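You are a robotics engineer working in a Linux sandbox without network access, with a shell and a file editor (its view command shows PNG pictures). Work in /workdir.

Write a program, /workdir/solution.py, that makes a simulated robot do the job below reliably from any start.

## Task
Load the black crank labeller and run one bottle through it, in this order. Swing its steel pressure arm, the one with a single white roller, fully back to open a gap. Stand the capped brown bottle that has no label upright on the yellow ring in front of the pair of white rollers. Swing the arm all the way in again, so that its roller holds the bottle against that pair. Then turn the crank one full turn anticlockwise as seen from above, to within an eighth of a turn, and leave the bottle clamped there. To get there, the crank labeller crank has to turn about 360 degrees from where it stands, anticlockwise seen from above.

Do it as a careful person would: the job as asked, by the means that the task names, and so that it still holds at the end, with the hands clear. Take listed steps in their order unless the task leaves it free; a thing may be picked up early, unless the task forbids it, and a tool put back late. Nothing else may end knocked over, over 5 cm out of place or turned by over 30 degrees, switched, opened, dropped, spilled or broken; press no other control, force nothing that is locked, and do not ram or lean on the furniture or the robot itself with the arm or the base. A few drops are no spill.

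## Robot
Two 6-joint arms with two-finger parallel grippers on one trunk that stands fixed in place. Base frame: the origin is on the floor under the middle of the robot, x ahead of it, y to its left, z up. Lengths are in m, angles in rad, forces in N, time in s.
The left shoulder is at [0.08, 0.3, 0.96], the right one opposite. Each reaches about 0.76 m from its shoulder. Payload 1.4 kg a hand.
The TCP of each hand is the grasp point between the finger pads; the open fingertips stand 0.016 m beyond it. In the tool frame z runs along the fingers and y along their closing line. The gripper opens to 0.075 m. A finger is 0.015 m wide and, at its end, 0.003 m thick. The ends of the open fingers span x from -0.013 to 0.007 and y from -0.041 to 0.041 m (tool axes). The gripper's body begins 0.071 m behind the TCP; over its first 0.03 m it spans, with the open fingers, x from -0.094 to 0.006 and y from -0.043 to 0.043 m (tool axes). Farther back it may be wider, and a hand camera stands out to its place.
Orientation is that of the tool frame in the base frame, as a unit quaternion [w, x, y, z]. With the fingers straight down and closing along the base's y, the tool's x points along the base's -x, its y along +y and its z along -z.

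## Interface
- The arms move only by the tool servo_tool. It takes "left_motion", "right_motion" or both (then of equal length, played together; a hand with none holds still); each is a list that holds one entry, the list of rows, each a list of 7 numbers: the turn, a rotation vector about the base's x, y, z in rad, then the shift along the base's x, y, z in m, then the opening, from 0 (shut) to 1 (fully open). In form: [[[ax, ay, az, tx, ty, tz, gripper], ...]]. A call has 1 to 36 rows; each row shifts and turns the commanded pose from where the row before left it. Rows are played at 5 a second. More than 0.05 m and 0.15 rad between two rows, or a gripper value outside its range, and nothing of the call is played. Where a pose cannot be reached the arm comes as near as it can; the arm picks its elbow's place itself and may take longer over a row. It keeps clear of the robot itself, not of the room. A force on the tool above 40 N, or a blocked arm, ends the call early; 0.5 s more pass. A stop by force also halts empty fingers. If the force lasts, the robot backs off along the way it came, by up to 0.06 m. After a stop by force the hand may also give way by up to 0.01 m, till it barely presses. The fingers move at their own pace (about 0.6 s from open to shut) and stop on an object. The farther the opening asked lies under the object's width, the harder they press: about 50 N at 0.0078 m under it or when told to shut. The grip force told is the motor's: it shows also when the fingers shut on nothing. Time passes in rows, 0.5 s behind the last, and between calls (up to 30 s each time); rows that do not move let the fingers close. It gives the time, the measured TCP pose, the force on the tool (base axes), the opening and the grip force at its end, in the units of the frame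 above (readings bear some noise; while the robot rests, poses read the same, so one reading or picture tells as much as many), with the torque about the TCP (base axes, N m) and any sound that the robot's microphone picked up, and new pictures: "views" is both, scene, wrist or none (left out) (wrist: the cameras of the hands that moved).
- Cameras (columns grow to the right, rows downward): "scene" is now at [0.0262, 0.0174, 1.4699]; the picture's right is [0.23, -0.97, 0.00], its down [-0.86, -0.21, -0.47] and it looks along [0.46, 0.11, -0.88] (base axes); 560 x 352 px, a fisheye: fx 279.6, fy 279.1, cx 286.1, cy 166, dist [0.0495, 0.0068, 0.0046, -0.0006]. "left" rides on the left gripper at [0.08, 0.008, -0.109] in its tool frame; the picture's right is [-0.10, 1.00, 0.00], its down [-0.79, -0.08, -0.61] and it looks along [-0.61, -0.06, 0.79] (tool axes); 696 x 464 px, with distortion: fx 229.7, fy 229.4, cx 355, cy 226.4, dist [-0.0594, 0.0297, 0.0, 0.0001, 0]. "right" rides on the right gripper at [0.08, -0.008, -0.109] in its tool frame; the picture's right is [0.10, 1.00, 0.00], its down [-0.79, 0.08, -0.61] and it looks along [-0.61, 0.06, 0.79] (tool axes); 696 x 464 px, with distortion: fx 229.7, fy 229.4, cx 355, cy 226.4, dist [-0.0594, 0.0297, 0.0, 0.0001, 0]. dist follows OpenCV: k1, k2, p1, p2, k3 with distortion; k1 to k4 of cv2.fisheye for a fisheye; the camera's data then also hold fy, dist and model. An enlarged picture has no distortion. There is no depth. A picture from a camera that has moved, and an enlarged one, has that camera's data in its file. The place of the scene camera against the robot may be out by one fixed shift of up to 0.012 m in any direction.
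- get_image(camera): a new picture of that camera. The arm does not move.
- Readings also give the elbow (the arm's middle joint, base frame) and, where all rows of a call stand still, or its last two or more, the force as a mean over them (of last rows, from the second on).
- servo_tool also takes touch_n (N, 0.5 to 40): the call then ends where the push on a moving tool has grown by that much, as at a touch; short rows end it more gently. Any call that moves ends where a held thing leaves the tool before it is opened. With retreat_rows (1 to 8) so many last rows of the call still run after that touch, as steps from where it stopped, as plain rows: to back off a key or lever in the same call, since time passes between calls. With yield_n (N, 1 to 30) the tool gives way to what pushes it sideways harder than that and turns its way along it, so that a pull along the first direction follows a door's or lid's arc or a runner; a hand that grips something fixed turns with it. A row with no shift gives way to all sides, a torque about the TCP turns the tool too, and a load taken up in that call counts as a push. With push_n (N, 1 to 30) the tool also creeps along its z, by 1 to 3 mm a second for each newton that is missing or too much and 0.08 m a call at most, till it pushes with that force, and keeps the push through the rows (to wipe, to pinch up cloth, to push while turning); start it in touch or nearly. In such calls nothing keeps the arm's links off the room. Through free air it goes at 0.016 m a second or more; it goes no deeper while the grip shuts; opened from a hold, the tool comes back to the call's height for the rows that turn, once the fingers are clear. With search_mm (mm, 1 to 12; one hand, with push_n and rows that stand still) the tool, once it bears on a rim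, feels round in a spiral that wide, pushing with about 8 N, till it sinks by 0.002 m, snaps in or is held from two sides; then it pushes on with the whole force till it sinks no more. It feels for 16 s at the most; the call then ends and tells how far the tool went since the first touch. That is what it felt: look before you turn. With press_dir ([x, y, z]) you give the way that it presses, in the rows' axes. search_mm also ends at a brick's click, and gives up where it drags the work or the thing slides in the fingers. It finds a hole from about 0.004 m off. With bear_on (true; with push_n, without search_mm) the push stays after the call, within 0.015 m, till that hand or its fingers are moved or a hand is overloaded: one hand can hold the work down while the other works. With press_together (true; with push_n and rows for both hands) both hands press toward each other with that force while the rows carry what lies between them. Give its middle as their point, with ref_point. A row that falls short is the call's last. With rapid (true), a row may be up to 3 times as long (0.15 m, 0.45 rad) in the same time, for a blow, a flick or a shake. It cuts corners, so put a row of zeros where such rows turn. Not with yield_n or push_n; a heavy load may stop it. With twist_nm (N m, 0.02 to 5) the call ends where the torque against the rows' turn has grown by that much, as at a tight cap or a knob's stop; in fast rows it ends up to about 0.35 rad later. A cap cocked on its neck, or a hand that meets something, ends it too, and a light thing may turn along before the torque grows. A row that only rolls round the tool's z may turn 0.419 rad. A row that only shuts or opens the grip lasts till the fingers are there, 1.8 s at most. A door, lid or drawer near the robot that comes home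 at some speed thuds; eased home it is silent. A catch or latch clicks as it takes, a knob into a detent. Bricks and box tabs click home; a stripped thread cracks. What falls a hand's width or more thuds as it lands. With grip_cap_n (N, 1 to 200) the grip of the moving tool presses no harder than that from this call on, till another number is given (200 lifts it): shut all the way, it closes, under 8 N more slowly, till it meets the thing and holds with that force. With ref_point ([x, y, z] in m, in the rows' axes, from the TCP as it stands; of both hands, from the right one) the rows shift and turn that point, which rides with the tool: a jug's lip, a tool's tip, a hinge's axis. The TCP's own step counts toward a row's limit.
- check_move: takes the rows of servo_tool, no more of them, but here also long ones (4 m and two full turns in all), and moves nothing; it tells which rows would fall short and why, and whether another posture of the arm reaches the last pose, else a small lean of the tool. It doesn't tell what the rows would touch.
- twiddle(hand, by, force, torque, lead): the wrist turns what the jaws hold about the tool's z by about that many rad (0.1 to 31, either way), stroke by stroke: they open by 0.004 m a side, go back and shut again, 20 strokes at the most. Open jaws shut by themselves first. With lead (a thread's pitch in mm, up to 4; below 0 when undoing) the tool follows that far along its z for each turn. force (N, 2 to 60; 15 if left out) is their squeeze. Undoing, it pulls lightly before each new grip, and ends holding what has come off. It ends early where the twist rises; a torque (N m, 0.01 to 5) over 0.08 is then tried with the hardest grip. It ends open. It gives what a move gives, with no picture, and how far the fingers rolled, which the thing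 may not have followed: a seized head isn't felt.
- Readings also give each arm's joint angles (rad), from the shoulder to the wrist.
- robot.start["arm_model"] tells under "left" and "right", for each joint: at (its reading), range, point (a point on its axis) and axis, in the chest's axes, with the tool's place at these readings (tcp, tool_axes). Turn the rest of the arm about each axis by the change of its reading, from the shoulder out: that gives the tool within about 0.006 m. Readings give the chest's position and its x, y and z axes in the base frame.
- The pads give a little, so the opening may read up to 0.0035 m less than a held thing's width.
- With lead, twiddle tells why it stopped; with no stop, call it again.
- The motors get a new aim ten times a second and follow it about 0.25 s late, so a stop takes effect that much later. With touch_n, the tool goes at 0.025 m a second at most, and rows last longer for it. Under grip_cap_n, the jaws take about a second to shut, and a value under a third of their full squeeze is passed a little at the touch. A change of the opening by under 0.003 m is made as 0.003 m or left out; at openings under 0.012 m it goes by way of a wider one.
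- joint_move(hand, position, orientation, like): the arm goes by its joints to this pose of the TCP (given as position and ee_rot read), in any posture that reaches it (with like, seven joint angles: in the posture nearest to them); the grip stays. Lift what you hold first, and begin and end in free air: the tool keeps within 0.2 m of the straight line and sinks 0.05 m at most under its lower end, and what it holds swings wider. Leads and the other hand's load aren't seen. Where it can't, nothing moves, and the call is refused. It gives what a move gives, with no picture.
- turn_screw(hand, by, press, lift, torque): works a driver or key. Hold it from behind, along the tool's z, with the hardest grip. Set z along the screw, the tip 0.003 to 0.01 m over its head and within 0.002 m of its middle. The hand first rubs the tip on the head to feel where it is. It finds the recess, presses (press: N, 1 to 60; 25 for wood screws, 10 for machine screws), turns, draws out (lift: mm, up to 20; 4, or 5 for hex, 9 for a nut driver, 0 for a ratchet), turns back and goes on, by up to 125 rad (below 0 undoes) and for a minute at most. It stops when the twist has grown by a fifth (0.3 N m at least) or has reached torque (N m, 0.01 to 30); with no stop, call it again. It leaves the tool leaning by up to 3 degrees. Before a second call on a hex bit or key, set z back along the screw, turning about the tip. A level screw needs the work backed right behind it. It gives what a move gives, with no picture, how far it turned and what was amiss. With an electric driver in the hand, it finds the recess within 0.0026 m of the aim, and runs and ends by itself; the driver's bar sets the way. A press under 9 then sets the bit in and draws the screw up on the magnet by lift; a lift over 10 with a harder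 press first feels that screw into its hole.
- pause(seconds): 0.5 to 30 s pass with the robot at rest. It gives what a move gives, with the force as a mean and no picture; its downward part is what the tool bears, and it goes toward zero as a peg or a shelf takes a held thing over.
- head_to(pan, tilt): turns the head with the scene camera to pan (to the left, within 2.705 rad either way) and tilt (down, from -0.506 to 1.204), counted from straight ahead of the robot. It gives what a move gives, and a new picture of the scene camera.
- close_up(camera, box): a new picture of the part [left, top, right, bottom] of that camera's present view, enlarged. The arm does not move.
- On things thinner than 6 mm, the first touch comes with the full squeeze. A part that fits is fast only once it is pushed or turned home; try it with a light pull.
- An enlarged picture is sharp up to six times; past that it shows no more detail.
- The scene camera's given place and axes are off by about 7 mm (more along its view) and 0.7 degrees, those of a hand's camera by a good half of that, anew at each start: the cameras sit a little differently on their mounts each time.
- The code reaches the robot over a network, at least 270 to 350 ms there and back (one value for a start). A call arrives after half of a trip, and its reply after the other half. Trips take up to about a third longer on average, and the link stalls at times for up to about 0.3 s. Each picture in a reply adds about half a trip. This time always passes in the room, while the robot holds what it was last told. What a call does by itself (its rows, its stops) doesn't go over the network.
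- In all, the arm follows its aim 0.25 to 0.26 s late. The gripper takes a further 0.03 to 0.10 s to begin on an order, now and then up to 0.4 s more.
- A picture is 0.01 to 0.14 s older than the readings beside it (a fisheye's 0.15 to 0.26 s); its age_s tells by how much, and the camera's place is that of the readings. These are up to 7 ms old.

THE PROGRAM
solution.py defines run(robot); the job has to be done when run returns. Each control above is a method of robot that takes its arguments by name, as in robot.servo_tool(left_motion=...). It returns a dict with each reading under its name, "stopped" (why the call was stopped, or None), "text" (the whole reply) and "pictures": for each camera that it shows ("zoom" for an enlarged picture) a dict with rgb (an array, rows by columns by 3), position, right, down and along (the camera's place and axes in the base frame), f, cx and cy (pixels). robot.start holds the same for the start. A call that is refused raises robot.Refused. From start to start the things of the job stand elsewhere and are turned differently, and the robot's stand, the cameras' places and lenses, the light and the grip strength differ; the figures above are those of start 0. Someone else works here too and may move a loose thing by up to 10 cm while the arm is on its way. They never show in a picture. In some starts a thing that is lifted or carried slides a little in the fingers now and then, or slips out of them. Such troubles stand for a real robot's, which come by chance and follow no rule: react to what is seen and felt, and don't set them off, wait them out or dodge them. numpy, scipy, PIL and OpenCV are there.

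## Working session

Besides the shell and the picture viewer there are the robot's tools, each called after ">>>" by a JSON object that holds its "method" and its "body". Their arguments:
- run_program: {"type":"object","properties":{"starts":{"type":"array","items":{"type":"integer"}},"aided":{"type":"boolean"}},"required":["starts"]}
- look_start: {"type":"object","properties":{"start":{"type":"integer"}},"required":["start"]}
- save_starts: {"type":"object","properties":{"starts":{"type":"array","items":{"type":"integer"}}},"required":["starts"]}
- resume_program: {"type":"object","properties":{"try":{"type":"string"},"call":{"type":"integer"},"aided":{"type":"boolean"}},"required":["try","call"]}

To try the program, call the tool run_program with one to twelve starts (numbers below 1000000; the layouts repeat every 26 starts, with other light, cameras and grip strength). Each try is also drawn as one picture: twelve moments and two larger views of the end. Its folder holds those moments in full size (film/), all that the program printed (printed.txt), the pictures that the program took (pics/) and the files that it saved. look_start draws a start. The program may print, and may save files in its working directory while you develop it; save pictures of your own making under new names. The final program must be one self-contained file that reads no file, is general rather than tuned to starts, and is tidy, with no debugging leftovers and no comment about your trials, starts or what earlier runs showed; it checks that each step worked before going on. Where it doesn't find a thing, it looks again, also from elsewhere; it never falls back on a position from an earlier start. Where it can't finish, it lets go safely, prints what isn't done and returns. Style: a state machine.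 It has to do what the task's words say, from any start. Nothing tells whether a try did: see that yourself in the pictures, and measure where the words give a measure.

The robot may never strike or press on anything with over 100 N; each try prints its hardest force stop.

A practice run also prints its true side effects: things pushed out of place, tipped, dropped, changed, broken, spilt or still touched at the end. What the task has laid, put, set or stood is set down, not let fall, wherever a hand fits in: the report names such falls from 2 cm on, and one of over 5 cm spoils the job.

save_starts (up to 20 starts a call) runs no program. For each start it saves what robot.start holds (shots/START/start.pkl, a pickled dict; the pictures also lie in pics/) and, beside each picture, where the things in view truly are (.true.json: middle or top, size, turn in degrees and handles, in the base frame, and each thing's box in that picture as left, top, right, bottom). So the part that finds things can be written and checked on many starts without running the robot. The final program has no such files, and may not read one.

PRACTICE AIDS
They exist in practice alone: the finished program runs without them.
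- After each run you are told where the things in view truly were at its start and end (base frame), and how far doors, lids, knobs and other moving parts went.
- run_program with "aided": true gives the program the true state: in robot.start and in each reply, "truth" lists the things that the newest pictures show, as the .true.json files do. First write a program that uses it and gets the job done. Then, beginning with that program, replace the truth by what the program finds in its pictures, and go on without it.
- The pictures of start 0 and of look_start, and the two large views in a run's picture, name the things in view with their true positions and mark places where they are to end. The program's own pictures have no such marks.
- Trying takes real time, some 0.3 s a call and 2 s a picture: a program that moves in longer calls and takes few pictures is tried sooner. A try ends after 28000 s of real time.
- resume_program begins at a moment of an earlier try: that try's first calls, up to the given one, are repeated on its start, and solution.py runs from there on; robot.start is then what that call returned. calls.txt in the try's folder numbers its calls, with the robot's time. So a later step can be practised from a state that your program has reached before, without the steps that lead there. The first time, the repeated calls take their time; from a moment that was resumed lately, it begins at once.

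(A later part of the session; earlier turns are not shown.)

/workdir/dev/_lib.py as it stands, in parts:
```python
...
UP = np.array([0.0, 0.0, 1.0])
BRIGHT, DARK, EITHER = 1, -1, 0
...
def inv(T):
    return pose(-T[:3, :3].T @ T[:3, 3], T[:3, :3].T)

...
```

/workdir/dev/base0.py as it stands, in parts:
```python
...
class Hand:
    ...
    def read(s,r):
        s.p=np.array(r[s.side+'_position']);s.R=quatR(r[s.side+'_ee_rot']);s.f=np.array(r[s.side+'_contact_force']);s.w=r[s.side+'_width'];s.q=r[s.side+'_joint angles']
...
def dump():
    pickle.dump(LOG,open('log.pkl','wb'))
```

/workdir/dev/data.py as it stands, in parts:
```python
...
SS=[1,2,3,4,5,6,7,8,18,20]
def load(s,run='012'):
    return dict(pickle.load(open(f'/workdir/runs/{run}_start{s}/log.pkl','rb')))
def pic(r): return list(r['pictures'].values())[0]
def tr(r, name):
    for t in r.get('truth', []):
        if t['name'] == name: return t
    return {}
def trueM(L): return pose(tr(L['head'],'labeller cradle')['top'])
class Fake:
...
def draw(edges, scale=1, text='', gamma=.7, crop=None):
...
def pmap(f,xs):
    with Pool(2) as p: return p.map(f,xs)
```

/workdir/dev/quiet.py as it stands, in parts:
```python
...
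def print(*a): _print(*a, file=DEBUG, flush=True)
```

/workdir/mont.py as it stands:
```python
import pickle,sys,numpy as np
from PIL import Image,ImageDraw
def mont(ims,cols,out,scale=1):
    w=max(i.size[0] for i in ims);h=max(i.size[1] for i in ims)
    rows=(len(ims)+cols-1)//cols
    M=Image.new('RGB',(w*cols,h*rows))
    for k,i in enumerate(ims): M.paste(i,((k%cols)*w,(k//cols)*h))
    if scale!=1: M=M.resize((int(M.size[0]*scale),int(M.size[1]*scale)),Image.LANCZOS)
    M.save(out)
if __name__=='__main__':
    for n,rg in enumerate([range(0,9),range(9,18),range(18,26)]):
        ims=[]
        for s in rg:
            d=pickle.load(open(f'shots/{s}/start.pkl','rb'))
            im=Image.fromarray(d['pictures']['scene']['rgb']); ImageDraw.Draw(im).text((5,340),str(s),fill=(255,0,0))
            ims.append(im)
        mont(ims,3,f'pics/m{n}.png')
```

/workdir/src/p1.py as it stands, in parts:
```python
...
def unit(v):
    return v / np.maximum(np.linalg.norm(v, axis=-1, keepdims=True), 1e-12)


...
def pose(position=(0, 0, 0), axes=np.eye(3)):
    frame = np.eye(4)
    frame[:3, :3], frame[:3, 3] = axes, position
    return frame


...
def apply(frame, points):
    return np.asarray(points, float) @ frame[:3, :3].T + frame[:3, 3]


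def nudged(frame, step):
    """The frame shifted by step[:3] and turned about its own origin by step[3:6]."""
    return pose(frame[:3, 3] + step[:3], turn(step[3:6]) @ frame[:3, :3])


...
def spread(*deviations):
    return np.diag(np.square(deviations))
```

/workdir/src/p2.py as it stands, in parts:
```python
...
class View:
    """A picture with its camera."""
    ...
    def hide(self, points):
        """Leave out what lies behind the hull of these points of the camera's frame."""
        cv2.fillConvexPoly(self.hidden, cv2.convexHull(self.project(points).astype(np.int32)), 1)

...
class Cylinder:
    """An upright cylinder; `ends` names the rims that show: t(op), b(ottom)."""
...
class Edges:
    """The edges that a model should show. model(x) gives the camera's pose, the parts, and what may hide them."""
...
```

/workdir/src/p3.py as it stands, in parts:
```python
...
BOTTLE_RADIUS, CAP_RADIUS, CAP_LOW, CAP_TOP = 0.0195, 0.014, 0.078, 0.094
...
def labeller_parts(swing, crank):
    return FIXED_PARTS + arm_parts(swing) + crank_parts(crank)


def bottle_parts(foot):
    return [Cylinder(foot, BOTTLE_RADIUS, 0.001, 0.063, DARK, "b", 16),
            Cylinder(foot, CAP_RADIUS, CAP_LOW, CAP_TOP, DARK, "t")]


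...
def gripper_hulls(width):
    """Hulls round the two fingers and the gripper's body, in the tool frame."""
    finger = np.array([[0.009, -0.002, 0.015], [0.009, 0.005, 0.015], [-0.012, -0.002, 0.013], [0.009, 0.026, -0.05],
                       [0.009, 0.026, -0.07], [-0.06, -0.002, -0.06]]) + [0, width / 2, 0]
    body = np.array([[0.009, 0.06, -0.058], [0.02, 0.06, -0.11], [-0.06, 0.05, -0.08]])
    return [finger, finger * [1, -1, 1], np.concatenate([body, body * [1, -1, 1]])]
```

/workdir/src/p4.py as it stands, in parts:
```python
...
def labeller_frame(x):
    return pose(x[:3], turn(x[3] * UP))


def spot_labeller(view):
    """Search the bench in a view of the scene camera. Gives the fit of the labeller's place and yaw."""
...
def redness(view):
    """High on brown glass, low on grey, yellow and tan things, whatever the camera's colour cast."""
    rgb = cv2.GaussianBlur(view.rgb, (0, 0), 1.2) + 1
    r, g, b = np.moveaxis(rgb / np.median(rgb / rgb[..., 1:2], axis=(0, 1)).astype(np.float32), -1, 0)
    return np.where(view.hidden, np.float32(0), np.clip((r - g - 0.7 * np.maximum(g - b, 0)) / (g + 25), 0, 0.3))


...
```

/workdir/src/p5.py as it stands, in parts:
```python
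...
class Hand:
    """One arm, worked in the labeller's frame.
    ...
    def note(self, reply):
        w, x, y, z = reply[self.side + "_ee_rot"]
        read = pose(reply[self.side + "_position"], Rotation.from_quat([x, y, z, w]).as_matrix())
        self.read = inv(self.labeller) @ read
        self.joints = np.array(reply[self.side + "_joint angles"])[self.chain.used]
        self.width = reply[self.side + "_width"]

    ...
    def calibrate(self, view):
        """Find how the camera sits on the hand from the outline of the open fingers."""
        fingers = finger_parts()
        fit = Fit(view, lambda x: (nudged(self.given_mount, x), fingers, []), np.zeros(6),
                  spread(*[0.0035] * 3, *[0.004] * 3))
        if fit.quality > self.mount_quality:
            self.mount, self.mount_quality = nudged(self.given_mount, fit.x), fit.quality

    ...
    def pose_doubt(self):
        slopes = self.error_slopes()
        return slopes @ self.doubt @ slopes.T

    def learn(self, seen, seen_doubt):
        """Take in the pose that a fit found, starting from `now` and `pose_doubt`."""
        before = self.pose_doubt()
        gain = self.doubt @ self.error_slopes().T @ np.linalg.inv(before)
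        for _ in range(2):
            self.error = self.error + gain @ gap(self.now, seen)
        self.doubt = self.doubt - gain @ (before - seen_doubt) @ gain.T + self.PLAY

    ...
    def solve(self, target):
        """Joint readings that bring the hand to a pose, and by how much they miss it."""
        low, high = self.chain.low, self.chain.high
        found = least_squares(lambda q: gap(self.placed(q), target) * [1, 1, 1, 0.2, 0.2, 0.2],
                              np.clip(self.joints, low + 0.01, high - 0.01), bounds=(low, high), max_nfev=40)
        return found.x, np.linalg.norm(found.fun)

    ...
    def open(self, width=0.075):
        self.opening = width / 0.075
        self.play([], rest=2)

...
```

```bash
cd /workdir && cat src/p3.py src/p4.py src/p5.py
```

```text
# ---------------------------------------------------------------- the things, by their shapes
# The labeller's frame has its origin in the middle of the yellow ring and x toward the roller pair.

TABLE = -0.03
ARM_PIVOT, POST_RADIUS, POST_TOP = np.array([-0.05, -0.085, 0.0]), 0.16, 0.0916
ARM_BACK = 50 * DEG
CRANK_PIVOT, CRANK_RADIUS, KNOB_RADIUS = np.array([0.04, -0.165, 0.0]), 0.055, 0.0116
BOTTLE_RADIUS, CAP_RADIUS, CAP_LOW, CAP_TOP = 0.0195, 0.014, 0.078, 0.094

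# Roller pair, label reel with its plate, both rims of the ring, gearbox, name plate, deck.
FIXED_PARTS = [
    Cylinder(pose([0.028, 0.02, 0]), 0.012, 0.002, 0.055, BRIGHT),
    Cylinder(pose([0.028, -0.02, 0]), 0.012, 0.002, 0.055, BRIGHT),
    Cylinder(pose([0.155, 0.05, 0]), 0.0523, 0.015, 0.0627, BRIGHT, "t", 10),
    Cylinder(pose([0.155, 0.05, 0]), 0.0653, 0.0107, 0.0127, BRIGHT, "b", 14),
    Wire(pose(), [0.022 * heading(a * 15 * DEG) for a in range(25)], lambda p: p, BRIGHT),
    Wire(pose(), [0.0196 * heading(a * 15 * DEG) for a in range(25)], lambda p: -p, BRIGHT),
    Block(pose(), [-0.0195, -0.2095, -0.01], [0.1005, -0.1205, 0.1003], 0.009, DARK),
    Block(pose(), [-0.0202, -0.2053, 0.0331], [-0.0197, -0.1283, 0.0573], 0, BRIGHT, floor=True),
    Block(pose(), [-0.0695, -0.2195, TABLE], [0.2297, 0.1395, 0], 0.005, DARK, count=12)]


def post_place(swing):
    """Where the handle post of the pressure arm stands; swing is 0 with the arm all the way in."""
    return ARM_PIVOT + POST_RADIUS * heading(swing + 90 * DEG)


def knob_place(crank):
    return CRANK_PIVOT + CRANK_RADIUS * heading(crank)


def arm_parts(swing):
    arm = pose(ARM_PIVOT, turn(swing * UP))
    return [Cylinder(arm @ pose([0.028, 0.085, 0]), 0.011, 0.0245, 0.0555, BRIGHT, count=6),
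            Cylinder(pose(post_place(swing)), 0.009, 0.025, POST_TOP, DARK, "t"),
            Block(arm, [-0.007, 0.01, 0.014], [0.007, 0.15, 0.0233], 0.001, BRIGHT, floor=True)]


def crank_parts(crank):
    return [Cylinder(pose(knob_place(crank)), KNOB_RADIUS, 0.14, 0.1855, DARK, "t", 10)]


def labeller_parts(swing, crank):
    return FIXED_PARTS + arm_parts(swing) + crank_parts(crank)


def bottle_parts(foot):
    return [Cylinder(foot, BOTTLE_RADIUS, 0.001, 0.063, DARK, "b", 16),
            Cylinder(foot, CAP_RADIUS, CAP_LOW, CAP_TOP, DARK, "t")]


def finger_parts():
    """The outline of the open fingers as the hand's camera sees it, in the tool frame."""
    chains = [([[0.0076, 0.0397, 0.0115], [0.0076, 0.0441, -0.0135], [0.0076, 0.0594, -0.05]], [0, 1, 0], 10),
              ([[-0.0109, 0.0375, 0.0095], [-0.0393, 0.0375, -0.0325]], [-1, 0, 0], 14),
              ([[0.0076, 0.0385, 0.0125], [0.0076, 0.0398, 0.0125]], [0, 0, 1], 3)]
    return [Wire(pose(), np.multiply(corners, mirror), lambda p: 0 * p + np.multiply(out, mirror), DARK, count)
            for corners, out, count in chains for mirror in ([1, 1, 1], [1, -1, 1])]


def gripper_hulls(width):
    """Hulls round the two fingers and the gripper's body, in the tool frame."""
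    finger = np.array([[0.009, -0.002, 0.015], [0.009, 0.005, 0.015], [-0.012, -0.002, 0.013], [0.009, 0.026, -0.05],
                       [0.009, 0.026, -0.07], [-0.06, -0.002, -0.06]]) + [0, width / 2, 0]
    body = np.array([[0.009, 0.06, -0.058], [0.02, 0.06, -0.11], [-0.06, 0.05, -0.08]])
    return [finger, finger * [1, -1, 1], np.concatenate([body, body * [1, -1, 1]])]


# ---------------------------------------------------------------- finding the things

def labeller_frame(x):
    return pose(x[:3], turn(x[3] * UP))


def spot_labeller(view):
    """Search the bench in a view of the scene camera. Gives the fit of the labeller's place and yaw."""
    def model(x):
        return inv(labeller_frame(x)) @ view.pose, FIXED_PARTS, []

    cells = [np.array([x, y, 0.93, 0.0]) for x in (0.45, 0.6, 0.75) for y in np.arange(-0.45, 0.5, 0.15)]
    found = sorted((search(view, model, cell, spread(0.05, 0.05, 0.03, 0.15)) for cell in cells), key=lambda f: -f[0])
    return max((Fit(view, model, x, spread(0.015, 0.015, 0.03, 0.08)) for _, x in found[:4]), key=lambda f: f.quality)


def scan(view, camera, parts_at, angles, obstacles):
    """The angle at which a moving part fits the view best, or None if it does not show."""
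    scores = [Edges(view, lambda a: (camera, parts_at(a), obstacles), angle).quality(1.5) for angle in angles]
    return angles[np.argmax(scores)] if max(scores) > 0.15 else None


def redness(view):
    """High on brown glass, low on grey, yellow and tan things, whatever the camera's colour cast."""
    rgb = cv2.GaussianBlur(view.rgb, (0, 0), 1.2) + 1
    r, g, b = np.moveaxis(rgb / np.median(rgb / rgb[..., 1:2], axis=(0, 1)).astype(np.float32), -1, 0)
    return np.where(view.hidden, np.float32(0), np.clip((r - g - 0.7 * np.maximum(g - b, 0)) / (g + 25), 0, 0.3))


def facing_side(view, camera, image, feet, heights, sideways, radius):
    """Values of an image on the side that upright cylinders at `feet` turn to the camera."""
    toward = unit((camera[:3, 3] - feet) * [1, 1, 0])
    points = [feet + z * UP + s * np.cross(UP, toward) + np.sqrt(max(radius ** 2 - s ** 2, 0)) * toward
              for z in heights for s in sideways]
    return np.nan_to_num(sample(image, view.project(apply(inv(camera), points))))


def brown_spots(view, camera, centre, reach):
    """Places round `centre`, at its height, where a brown bottle may stand; the likeliest first."""
    steps = np.arange(-reach, reach, 0.006)
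    feet = np.stack(np.meshgrid(steps, steps, [0.0]), axis=-1)[:, :, 0] + centre
    red, heights = redness(view), (0.02, 0.035, 0.05, 0.062)
    score = facing_side(view, camera, red, feet, heights, (-0.012, 0, 0.012), BOTTLE_RADIUS).mean(axis=0)
    score -= 0.7 * facing_side(view, camera, red, feet, heights + (0.09,), (-0.028, 0.028), 0).mean(axis=0)
    score -= 0.3 * facing_side(view, camera, red, feet, (-0.015, 0.1), (0,), CAP_RADIUS).mean(axis=0)
    peaks = (score == cv2.dilate(score, np.ones((13, 13)))) & (score > 0.015)
    return feet[peaks][np.argsort(-score[peaks])]


def fit_standing_bottle(view, camera, foot, doubt, obstacles):
    return Fit(view, lambda x: (camera, bottle_parts(pose(x)), obstacles), foot, spread(doubt, doubt, 0.004))


def is_wanted_bottle(view, camera, fit):
    """Brown all over its body, so without a label, and with a grey cap."""
    red, grey = redness(view), view.grey(0.7)
    body = (view, camera, red, fit.x, (0.025, 0.035, 0.045, 0.055, 0.062), (-0.012, -0.006, 0, 0.006, 0.012), BOTTLE_RADIUS)
    brown = facing_side(*body).mean()
    cap = facing_side(view, camera, red, fit.x, (0.083, 0.087, 0.091), (-0.006, 0, 0.006), CAP_RADIUS).mean()
    light = np.percentile(facing_side(view, camera, grey, *body[3:]), 75)
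    return fit.quality > 0.15 and brown > 0.04 and cap < 0.5 * brown and light < 1.2 * np.nanmedian(grey)


# ---------------------------------------------------------------- the arms

class Hitch(Exception):
    """A step did not go as planned."""


class Chain:
    """An arm's kinematics."""

    def __init__(self, model, chest):
        self.used = [i for i, axis in enumerate(model["axis"]) if np.linalg.norm(axis) > 0.5]
        self.rest = np.array(model["at"])[self.used]
        self.low, self.high = np.array(model["range"], float)[self.used].T
        self.low[2] = 0.3  # the elbow short of straight
        self.points = apply(chest, np.array(model["point"])[self.used])
        self.axes = unit(np.array(model["axis"])[self.used]) @ chest[:3, :3].T
        self.tool = chest @ pose_from_axes(model["tcp"], model["tool_axes"])

    def forward(self, joints):
        frame = np.eye(4)
        for point, axis, angle in zip(self.points, self.axes, joints - self.rest):
            axes = turn(axis * angle)
            frame = frame @ pose(point - axes @ point, axes)
        return frame @ self.tool

    def jacobian(self, joints):
        tool = self.forward(joints)
        return np.array([gap(tool, self.forward(joints + d)) for d in 1e-5 * np.eye(len(joints))]).T / 1e-5


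class Hand:
    """One arm, worked in the labeller's frame.

    The readings are off by an offset in each joint and a shift of the whole arm. A Kalman filter
    learns both from what the hand's camera sees, so that poses given here are true ones.
    """

    STIFFNESS = np.array([90.0, 80.0, 80.0, 12.0, 12.0, 10.0])  # N m / rad
    FIRST_DOUBT = spread(*np.array([1.0, 1.3, 1.1, 3.5, 2.5, 2.5]) * DEG, 0.012, 0.012, 0.012)
    PLAY = spread(*[0.2 * DEG] * 6, *[0.0005] * 3)

    def __init__(self, robot, side, labeller):
        self.robot, self.side, self.labeller = robot, side, labeller
        start = robot.start
        chest = pose_from_axes(start["chest position"], start["chest axes"])
        self.chain = Chain(start["arm_model"][side], inv(labeller) @ chest)
        self.shoulder = self.chain.points[0]
        self.note(start)
        self.aim, self.opening = self.read, 1.0
        self.error, self.doubt = np.zeros(9), self.FIRST_DOUBT
        view = View(start["pictures"][side])
        self.given_mount = self.mount = inv(labeller @ self.read) @ view.pose
        self.mount_quality = 0.2
        self.calibrate(view)

    def note(self, reply):
        w, x, y, z = reply[self.side + "_ee_rot"]
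        read = pose(reply[self.side + "_position"], Rotation.from_quat([x, y, z, w]).as_matrix())
        self.read = inv(self.labeller) @ read
        self.joints = np.array(reply[self.side + "_joint angles"])[self.chain.used]
        self.width = reply[self.side + "_width"]

    # where the hand truly is

    def calibrate(self, view):
        """Find how the camera sits on the hand from the outline of the open fingers."""
        fingers = finger_parts()
        fit = Fit(view, lambda x: (nudged(self.given_mount, x), fingers, []), np.zeros(6),
                  spread(*[0.0035] * 3, *[0.004] * 3))
        if fit.quality > self.mount_quality:
            self.mount, self.mount_quality = nudged(self.given_mount, fit.x), fit.quality

    def placed(self, joints):
        return pose(self.error[6:]) @ self.chain.forward(joints + self.error[:6])

    @property
    def now(self):
        return nudged(self.read, gap(self.chain.forward(self.joints), self.placed(self.joints)))

    @property
    def camera(self):
        return self.now @ self.mount

    def error_slopes(self):
        return np.hstack([self.chain.jacobian(self.joints + self.error[:6]), np.eye(6, 3)])

    def pose_doubt(self):
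        slopes = self.error_slopes()
        return slopes @ self.doubt @ slopes.T

    def learn(self, seen, seen_doubt):
        """Take in the pose that a fit found, starting from `now` and `pose_doubt`."""
        before = self.pose_doubt()
        gain = self.doubt @ self.error_slopes().T @ np.linalg.inv(before)
        for _ in range(2):
            self.error = self.error + gain @ gap(self.now, seen)
        self.doubt = self.doubt - gain @ (before - seen_doubt) @ gain.T + self.PLAY

    # planning

    def solve(self, target):
        """Joint readings that bring the hand to a pose, and by how much they miss it."""
        low, high = self.chain.low, self.chain.high
        found = least_squares(lambda q: gap(self.placed(q), target) * [1, 1, 1, 0.2, 0.2, 0.2],
                              np.clip(self.joints, low + 0.01, high - 0.01), bounds=(low, high), max_nfev=40)
        return found.x, np.linalg.norm(found.fun)

    def reaches(self, targets):
        """Whether it gets to all of these poses with some bend of the elbow to spare."""
        return all(miss < 0.001 and joints[2] > 0.62 for joints, miss in map(self.solve, targets))

    def bearing(self, point):
        return np.arctan2(point[1] - self.shoulder[1], point[0] - self.shoulder[0])

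    def command(self, target, force=(0, 0, 0)):
        """The pose to ask for, so that the soft joints exert `force` when the hand is at `target`."""
        joints = self.solve(target)[0]
        joints = joints + self.chain.jacobian(joints)[:3].T @ force / self.STIFFNESS
        return self.chain.forward(np.clip(joints, self.chain.low, self.chain.high))

    def compliance(self, direction):
        return np.sum((self.chain.jacobian(self.joints)[:3].T @ direction) ** 2 / self.STIFFNESS)

    # moving

    def play(self, aims, step=0.03, rest=1, **options):
        """Move the commanded pose through `aims`, at most `step` a row."""
        rows, axes = [], self.labeller[:3, :3]
        for aim in aims:
            move = gap(self.aim, aim)
            count = int(max(np.linalg.norm(move[:3]) / step, np.linalg.norm(move[3:]) / min(5 * step, 0.14))) + 1
            rows += [[*(axes @ move[3:] / count).tolist(), *(axes @ move[:3] / count).tolist(), self.opening]] * count
            self.aim = aim
        rows += [[0.0] * 6 + [self.opening]] * rest
        for first in range(0, len(rows), 36):
            reply = self.robot.servo_tool(**{self.side + "_motion": [rows[first:first + 36]]}, **options)
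            self.note(reply)
            if reply["stopped"] or "out of reach" in reply["text"]:
                self.aim = self.read
                raise Hitch(f"the {self.side} hand stopped: {reply['stopped'] or 'out of reach'}")
        return reply

    def move(self, *targets, step=0.03):
        """Go through the poses in straight lines."""
        self.play([self.command(target) for target in targets], step)

    def travel(self, target):
        """Go to a pose by the joints, which keeps them inside their ranges on the way."""
        first, last = np.clip(self.joints, self.chain.low, self.chain.high), self.solve(target)[0]
        count = int(np.abs(last - first).max() / 0.07) + 2
        self.play([self.chain.forward(q) for q in np.linspace(first, last, count)[1:]], step=0.045)

    def settle(self, target, within=0.0025):
        """Work off what the joints' friction leaves of the way to a pose."""
        for _ in range(5):
            miss = target[:3, 3] - self.now[:3, 3]
            if np.linalg.norm(miss) < within:
                break
            self.play([pose(0.6 * miss) @ self.aim])

    def grip(self, force):
        self.opening = 0.0
        self.play([], rest=3, grip_cap_n=force)

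    def open(self, width=0.075):
        self.opening = width / 0.075
        self.play([], rest=2)

    def look(self):
        """A view from the hand's camera with the gripper left out."""
        picture = self.play([], views="wrist")["pictures"][self.side]
        if self.width > 0.074 and self.mount_quality < 0.55:
            self.calibrate(View(picture))
        view = View(picture)
        for hull in gripper_hulls(self.width):
            view.hide(apply(inv(self.mount), hull))
        return view
```

```bash
cd /workdir && cat dev/data.py dev/t2.py dev/quiet.py
```

```text
import pickle, glob, sys, time, os
sys.path.insert(0,'/workdir')
for _f in sorted(glob.glob('/workdir/src/p[1-9].py')): exec(compile(open(_f).read(),_f,'exec'))
from mont import mont
from PIL import Image, ImageDraw
cv2.setNumThreads(1)
np.set_printoptions(precision=3, suppress=True, linewidth=200)
SS=[1,2,3,4,5,6,7,8,18,20]
def load(s,run='012'):
    return dict(pickle.load(open(f'/workdir/runs/{run}_start{s}/log.pkl','rb')))
def pic(r): return list(r['pictures'].values())[0]
def tr(r, name):
    for t in r.get('truth', []):
        if t['name'] == name: return t
    return {}
def trueM(L): return pose(tr(L['head'],'labeller cradle')['top'])
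class Fake:
    def __init__(s,st): s.start=st
def draw(edges, scale=1, text='', gamma=.7, crop=None):
    v=edges.view; rgb=(255*(v.rgb/255)**gamma).astype(np.uint8); rgb[v.hidden>0,2]=140
    im = cv2.resize(np.ascontiguousarray(rgb), None, fx=scale, fy=scale, interpolation=cv2.INTER_CUBIC)
    if len(edges.px):
      off, st = edges.match(2)
      for p, s, o in zip(edges.px, st, off):
        q = (p + 0.5) * scale - 0.5
        cv2.circle(im, (int(q[0] * 16), int(q[1] * 16)), 18, (0, 255, 0) if s > 0.25 and abs(o) < 0.8 else (255, 255, 0) if s > 0.25 else (255, 0, 0), -1, cv2.LINE_AA, 4)
    im=Image.fromarray(im)
    if crop: im=im.crop([int(c*scale) for c in crop])
    if v.size[0]==696: im=im.rotate(180)
    ImageDraw.Draw(im).text((4,4),text,fill=(255,0,0))
    return im
from multiprocessing import Pool
def pmap(f,xs):
    with Pool(2) as p: return p.map(f,xs)
from data import *
def reg(h,r,count):
    p=pic(r)
    if 'left_width' in r: h.note(r)
    else:
        h.read=inv(h.labeller)@View(p).pose@inv(h.given_mount); e=h.error; h.error=0*e; h.joints=h.solve(h.read)[0]; h.error=e
    if h.mount_quality<.55: h.calibrate(View(p))
    v=View(p)
    for hull in gripper_hulls(h.width): v.hide(apply(inv(h.mount),hull))
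    now=h.now
    model=lambda x:(nudged(now,x)@h.mount,labeller_parts(x[6],x[7]),[])
    f=Fit(v,model,[0]*6+[0,-90*DEG],block_diag(h.pose_doubt(),spread(.01,.02)),count)
    if f.quality>.3: h.learn(nudged(now,f.x),f.cov[:6,:6])
    return f,v,now
def one(a):
    run,s=a; L=load(s,run); M=labeller_frame(spot_labeller(View(pic(L['head']))).x)
    H={k:Hand(Fake(L['start']),k,M) for k in ('left','right')}; out=[]; first=set(); ims=[]
    for t,r in L.items():
        if t in('start','head','fwd') or t[0]=='z': continue
        side=list(r['pictures'])[0]; h=H[side]
        if t=='R0': continue
        f,v,now=reg(h,r,3000 if side in first else 15000)
        extra=''
        if side not in first:
            f0=v.focal.copy()
            def model(x):
                v.focal=f0*(1+x[8]); return nudged(now,x)@h.mount,labeller_parts(x[6],x[7]),[]
            g=Fit(v,model,np.r_[f.x,0],spread(*[.01]*3,*[.03]*3,.01,.02,.02),100); extra=f'focal {g.x[8]*100:.1f}% +-{np.sqrt(g.cov[8,8])*100:.1f} mq {h.mount_quality:.2f}'; v.focal=f0
        first.add(side)
        out.append(f'{s} {t} q {f.quality:.2f} n {len(f.edges.px)} step {(f.x[:3]*1e3).round(0)} {(f.x[3:6]/DEG).round(1)} ang {(f.x[6:]/DEG).round(1)} {extra}')
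        if t in('hover','pre'):
            b=apply(inv(trueM(L)),tr(L['head'],'unlabelled full bottle')['centre']); b[2]=TABLE
            sp=brown_spots(v,h.camera,b+[.06,-.05,0],.14); g=fit_standing_bottle(v,h.camera,sp[0],.015,labeller_parts(0,-90*DEG))
            out[-1]+=f' | spots {len(sp)} {((sp[0]-b)*1e3).round(0)[:2]} fit {((g.x-b)*1e3).round(1)} q {g.quality:.2f} {is_wanted_bottle(v,h.camera,g)}'
            ims.append(draw(Edges(v,lambda x:(h.camera,labeller_parts(0,-90*DEG)+bottle_parts(pose(g.x)),[]),0)))
    return out,ims
ims=[]
for o,i in pmap(one,[('013',s) for s in (3,20)]+[('012',s) for s in SS]): print('\n'.join(o)); ims+=i
mont([ims[k] for k in (4,5,14,15)],2,'/workdir/pics/z.png')
DEBUG = open('debug.txt', 'w')
_print = print
def print(*a): _print(*a, file=DEBUG, flush=True)
```

View /workdir/pics/z.png

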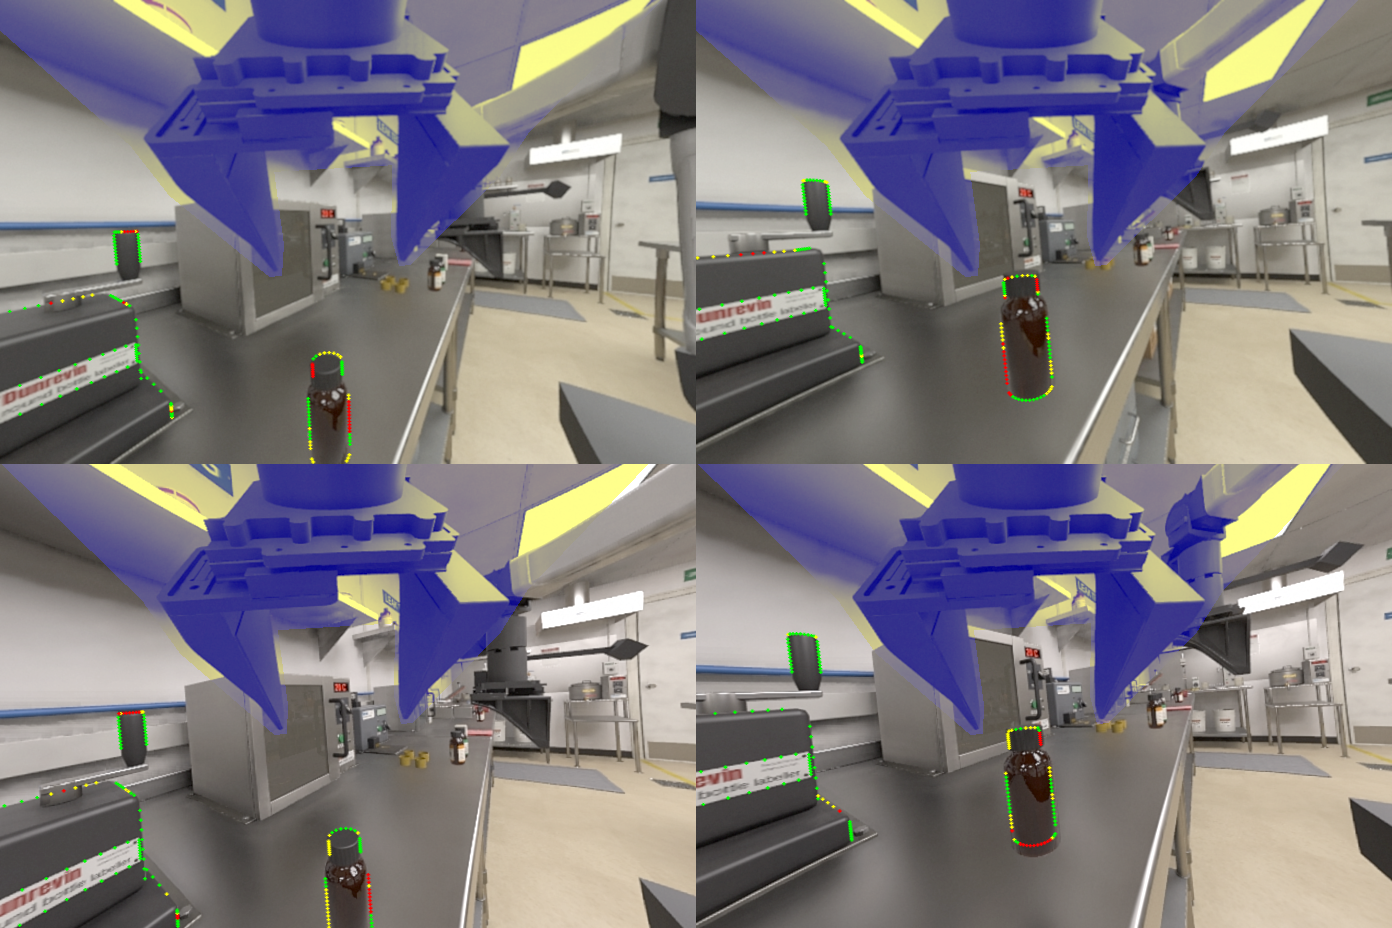

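```bash
cd /workdir && cat mont.py summ.py; ls runs
```

```text
import pickle,sys,numpy as np
from PIL import Image,ImageDraw
def mont(ims,cols,out,scale=1):
    w=max(i.size[0] for i in ims);h=max(i.size[1] for i in ims)
    rows=(len(ims)+cols-1)//cols
    M=Image.new('RGB',(w*cols,h*rows))
    for k,i in enumerate(ims): M.paste(i,((k%cols)*w,(k//cols)*h))
    if scale!=1: M=M.resize((int(M.size[0]*scale),int(M.size[1]*scale)),Image.LANCZOS)
    M.save(out)
if __name__=='__main__':
    for n,rg in enumerate([range(0,9),range(9,18),range(18,26)]):
        ims=[]
        for s in rg:
            d=pickle.load(open(f'shots/{s}/start.pkl','rb'))
            im=Image.fromarray(d['pictures']['scene']['rgb']); ImageDraw.Draw(im).text((5,340),str(s),fill=(255,0,0))
            ims.append(im)
        mont(ims,3,f'pics/m{n}.png')
import json,glob,pickle
for s in range(26):
    T={}
    seen=set()
    for c in ['scene','left','right']:
        for t in json.load(open(f'shots/{s}/pics/000_{c}.true.json'))['things']:
            k=(t['name'],tuple(t.get('centre',t.get('top'))))
            if k in seen: continue
            seen.add(k); T.setdefault(t['name'],[]).append(t)
    d=pickle.load(open(f'shots/{s}/start.pkl','rb'))
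    print('==',s,'L',d['left_position'],'R',d['right_position'],'head',d['head pan, tilt'])
    g=lambda n:T.get(n,[{}])[0]
    a=g('crank labeller pressure arm');c=g('crank labeller crank')
    print('  cradle',g('labeller cradle').get('top'),g('labeller cradle').get('yaw'),'arm piv',a.get('pivot'),'h',a.get('handles'),a.get('axis'),a.get('now'),a.get('shut_open'))
    print('  crank piv',c.get('pivot'),'h',c.get('handles'),c.get('now'),'bottle',g('unlabelled full bottle').get('centre'),g('unlabelled full bottle').get('size'))
    print('  others',[(n,t['centre'][:2]) for n in T for t in T[n] if 'labeller' not in n and 'unlabelled' not in n and 'cap' not in n and 'band' not in n])
002_start1
004_start0
005_start0
006_start0
007_start0
008_start0
009_start0
010_start0
011_start0
012_start1
012_start18
012_start2
012_start20
012_start3
012_start4
012_start5
012_start6
012_start7
012_start8
013_start20
013_start3
013_start5
```

```bash
cd /workdir/dev && export OMP_NUM_THREADS=1 OPENBLAS_NUM_THREADS=1 && cat > t3.py <<'EOF'
from data import *
def reg(h,r,count,learn=True):
    p=pic(r)
    if 'left_width' in r: h.note(r)
    else:
        h.read=inv(h.labeller)@View(p).pose@inv(h.given_mount); e=h.error; h.error=0*e; h.joints=h.solve(h.read)[0]; h.error=e
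    if h.mount_quality<.55: h.calibrate(View(p))
    v=View(p)
    for hull in gripper_hulls(h.width): v.hide(apply(inv(h.mount),hull))
    now=h.now
    model=lambda x:(nudged(now,x)@h.mount,labeller_parts(x[6],x[7]),[])
    f=Fit(v,model,[0]*6+[0,-90*DEG],block_diag(h.pose_doubt(),spread(.01,.02)),count)
    if f.quality>.3 and learn: h.learn(nudged(now,f.x),f.cov[:6,:6])
    return f,v,now
def one(s):
    L=load(s); M=labeller_frame(spot_labeller(View(pic(L['head']))).x)
    h=Hand(Fake(L['start']),'left',M); out={}
    b=apply(inv(trueM(L)),tr(L['head'],'unlabelled full bottle')['centre']); b[2]=TABLE
    for k,t in enumerate(('look','hover','pre')):
        r=L[t]
        f,v,now=reg(h,r,3000 if k else 15000)
        out[t]=dict(pic=pic(r),hidden=v.hidden,camera=h.camera,prior=now@h.mount,b=b,mount=h.mount)
    v=View(pic(L['head'])); out['head']=dict(pic=pic(L['head']),hidden=v.hidden,camera=inv(M)@v.pose,b=b)
    k=[t for t in L if t.startswith('z unl')][0]
    v=View(pic(L[k])); out['zoom']=dict(pic=pic(L[k]),hidden=v.hidden,camera=inv(M)@v.pose,b=b)
    return out
if __name__=='__main__':
    pickle.dump(dict(zip(SS,pmap(one,SS))),open('B.pkl','wb'))
EOF
time python t3.py && cat > t4.py <<'EOF'
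from data import *
B=pickle.load(open('B.pkl','rb'))
def view(d):
    v=View(d['pic']); v.hidden=d['hidden']; return v
ims=[]
for s in SS:
    d=B[s]['pre']; v=view(d)
    e=Edges(v,lambda x:(d['camera'],bottle_parts(pose(d['b'])),[]),0)
    c=e.px.mean(axis=0)
    ims.append(draw(e,3.2,str(s),gamma=.6,crop=(c[0]-45,c[1]-70,c[0]+45,c[1]+75)))
mont(ims,5,'/workdir/pics/z.png')
EOF
python t4.py
```

```text
real	0m21.975s
user	0m30.636s
sys	0m4.497s
```

View /workdir/pics/z.png

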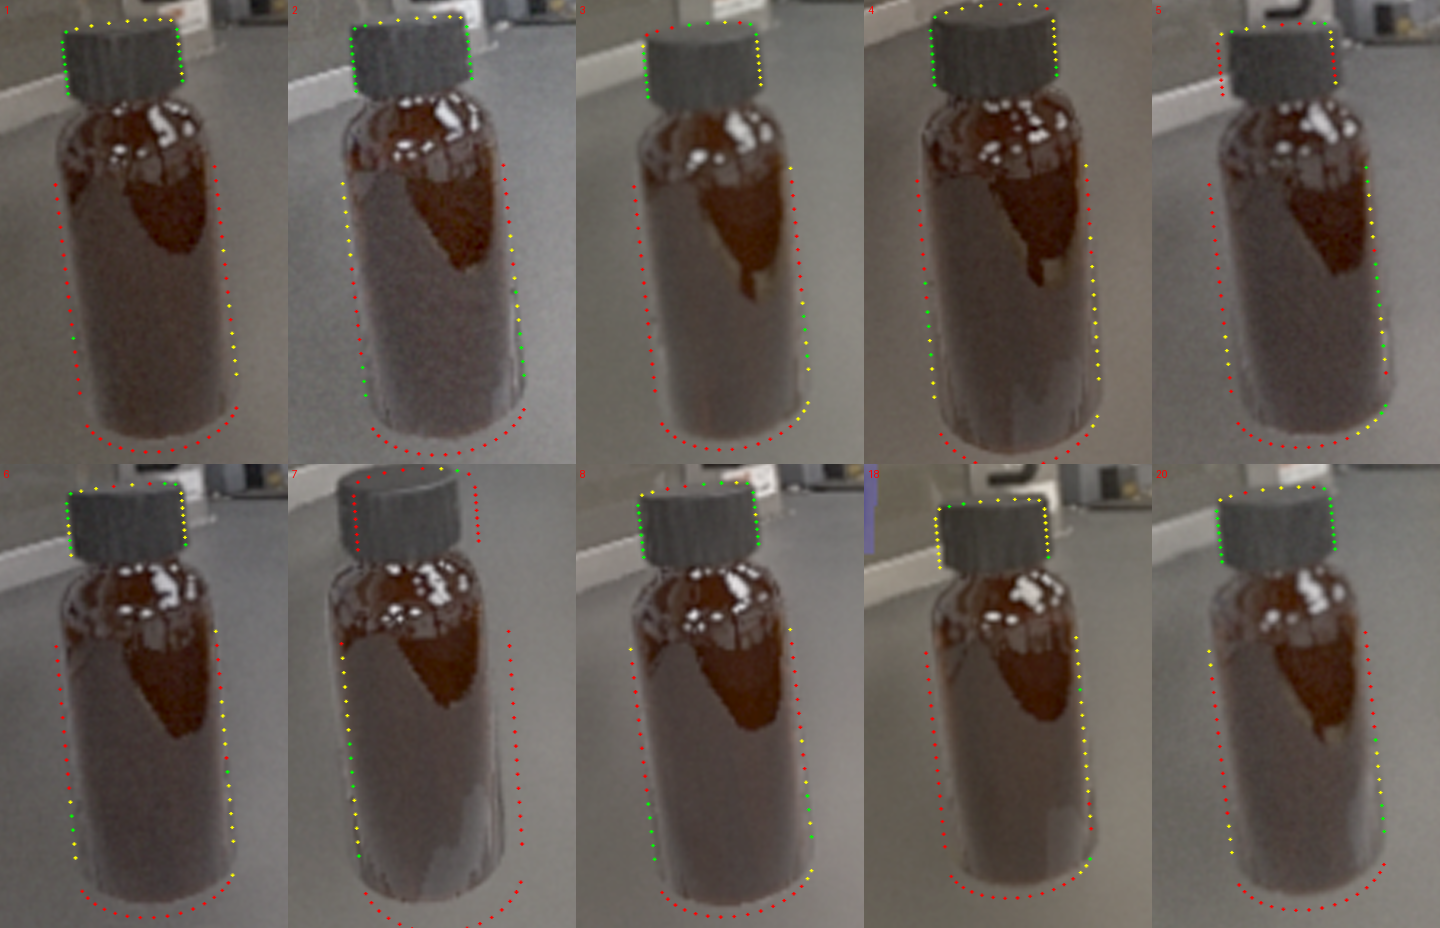

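```bash
cd /workdir/dev && export OMP_NUM_THREADS=1 OPENBLAS_NUM_THREADS=1 && cat > t5.py <<'EOF'
from data import *
B=pickle.load(open('B.pkl','rb'))
def view(d):
    v=View(d['pic']); v.hidden=d['hidden']; return v
def parts(foot,p):
    return [Cylinder(foot,p[0],.008,.064,DARK,"",14), Cylinder(foot,.017,p[1],p[1]+.001,DARK,"b",12), Cylinder(foot,p[2],CAP_LOW,p[3],DARK,"t",10)]
ims=[]
for t in ('pre','hover','look','zoom','head'):
  R=[]
  for s in SS:
    d=B[s][t]; v=view(d); cam=d['camera']; ray=unit((d['b']-cam[:3,3])*[1,1,0]); side=np.cross(UP,ray)
    model=lambda x:(cam,parts(pose(d['b']+x[0]*side+x[1]*UP),x[2:]),[])
    f=Fit(v,model,[0,0,.018,.001,.014,.094],spread(.004,.002 if t in('pre','hover','look') else .005,.001,.001,.0006,.0001))
    R.append(np.r_[f.x*1e3,f.quality,len(f.edges.px)])
    if t in('zoom','head','look') and s in (1,2,3,4,5):
        c=f.edges.px.mean(axis=0) if len(f.edges.px) else v.centre; k=max(np.ptp(f.edges.px,axis=0).max()*.75,10) if len(f.edges.px) else 100
        ims.append(draw(f.edges,135/k,f'{s} {t}',gamma=.6,crop=(c[0]-k,c[1]-k,c[0]+k,c[1]+k)))
  R=np.array(R); print(t,'mean',np.median(R,axis=0),'sd',R.std(axis=0))
  if t=='pre': print(R)
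mont(ims,5,'/workdir/pics/z.png')
EOF
python t5.py
```

```text
pre mean [-0.317  1.027 17.271  1.25  14.114 94.     0.492 94.   ] sd [1.399 0.59  0.107 0.394 0.119 0.004 0.051 0.   ]
[[-0.279  0.942 17.227  1.176 14.173 94.001  0.585 94.   ]
 [ 0.209  1.278 17.389  1.324 14.076 94.     0.422 94.   ]
 [-0.436  0.348 17.074  0.879 14.15  94.002  0.57  94.   ]
 [-0.356  1.129 17.287  0.703 14.258 94.006  0.52  94.   ]
 [-1.766 -0.223 17.268  1.561 13.84  93.994  0.481 94.   ]
 [-0.604  0.499 17.324  1.647 14.094 93.995  0.496 94.   ]
 [ 3.782  2.039 17.123  2.151 13.926 93.994  0.43  94.   ]
 [-0.151  0.5   17.348  1.129 14.145 94.     0.516 94.   ]
 [-1.175  1.112 17.274  1.072 14.133 94.002  0.489 94.   ]
 [ 0.048  1.153 17.074  1.372 13.996 93.999  0.456 94.   ]]
hover mean [ 0.344  1.52  17.171  1.    14.005 94.003  0.494 76.   ] sd [ 1.722  0.596  0.222  0.155  0.11   0.002  0.056 12.498]
look mean [ 0.663  0.08  17.741  1.241 14.137 93.998  0.552 58.   ] sd [ 0.16   0.451  0.408  0.096  0.122  0.001  0.049 22.482]
zoom mean [-2.128 -0.149 17.865  0.386 14.166 94.006  0.36  75.   ] sd [ 0.704  2.201  0.957  0.355  0.247  0.004  0.08  11.712]
head mean [-0.017  0.851 17.404  1.048 14.027 94.     0.551 94.   ] sd [0.405 1.114 0.176 0.074 0.089 0.001 0.047 9.635]
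```

View /workdir/pics/z.png

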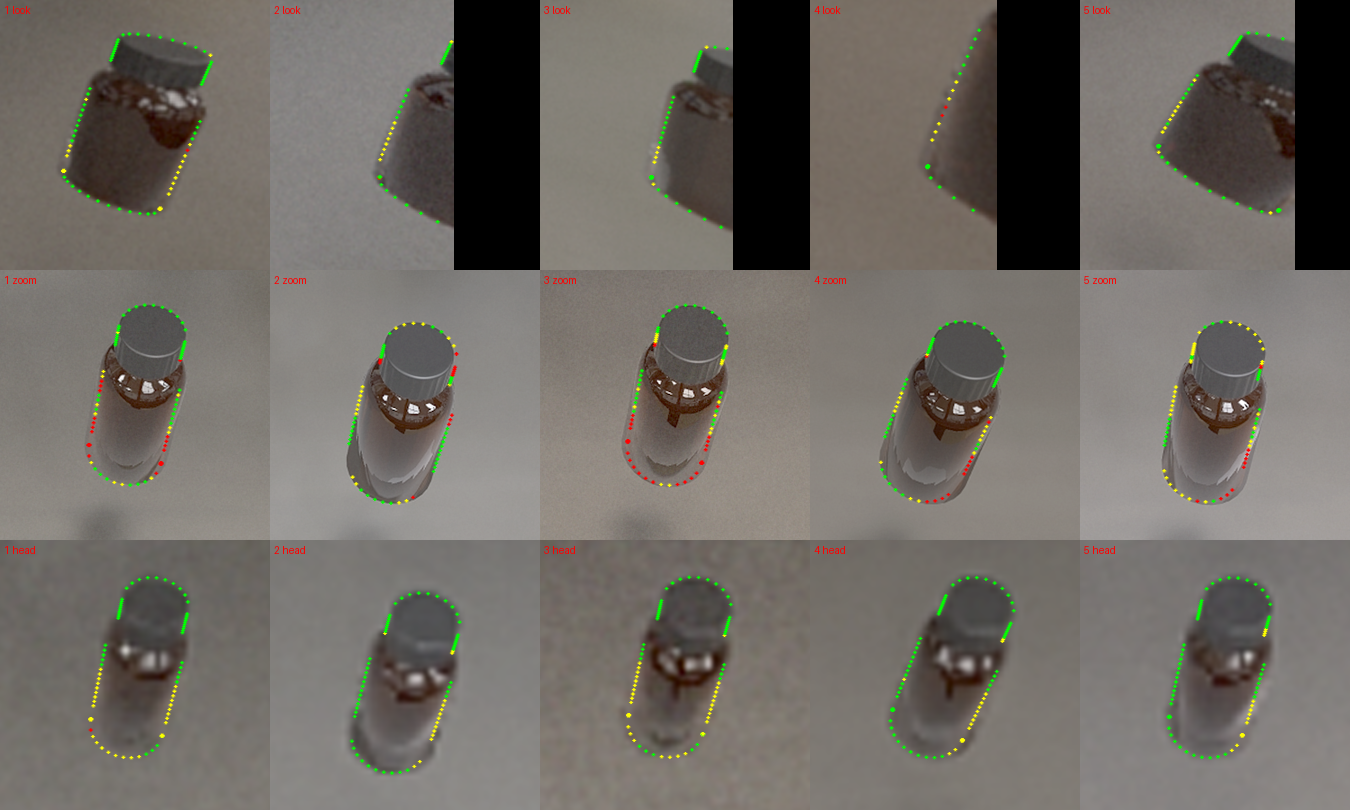

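```bash
cd /workdir && export OMP_NUM_THREADS=1 OPENBLAS_NUM_THREADS=1 && python - <<'EOF'
import re
s=open('src/p3.py').read()
s=s.replace('''def bottle_parts(foot):
    return [Cylinder(foot, BOTTLE_RADIUS, 0.001, 0.063, DARK, "b", 16),
            Cylinder(foot, CAP_RADIUS, CAP_LOW, CAP_TOP, DARK, "t")]''','''def bottle_parts(foot):
    """The glass mirrors its surroundings at the very edge, so it looks slimmer than it is."""
    return [Cylinder(foot, 0.0173, 0.0015, 0.064, DARK, "b", 14),
            Cylinder(foot, CAP_RADIUS, CAP_LOW, CAP_TOP, DARK, "t", 10)]''')
open('src/p3.py','w').write(s)
EOF
cd dev && cat > t6.py <<'EOF'
from data import *
B=pickle.load(open('B.pkl','rb'))
def view(d):
    v=View(d['pic']); v.hidden=d['hidden']; return v
ims=[]
for t in ('pre','hover','head'):
  for s in SS[:5]:
    d=B[s][t]; v=view(d); cam=d['camera']
    e=Edges(v,lambda x:(cam,bottle_parts(pose(d['b'])),[]),0)
    c=e.px.mean(axis=0); k=np.ptp(e.px,axis=0).max()*(.8 if t!='head' else 1.6)
    r=redness(v); v2=View(d['pic']); v2.rgb=np.repeat(r[...,None]*850,3,axis=2); e.view=v2
    ims.append(draw(e,135/k,f'{s} {t}',gamma=.7,crop=(c[0]-k,c[1]-k,c[0]+k,c[1]+k)))
mont(ims,5,'/workdir/pics/z.png')
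EOF
python t6.py
```

```text
(no output)
```

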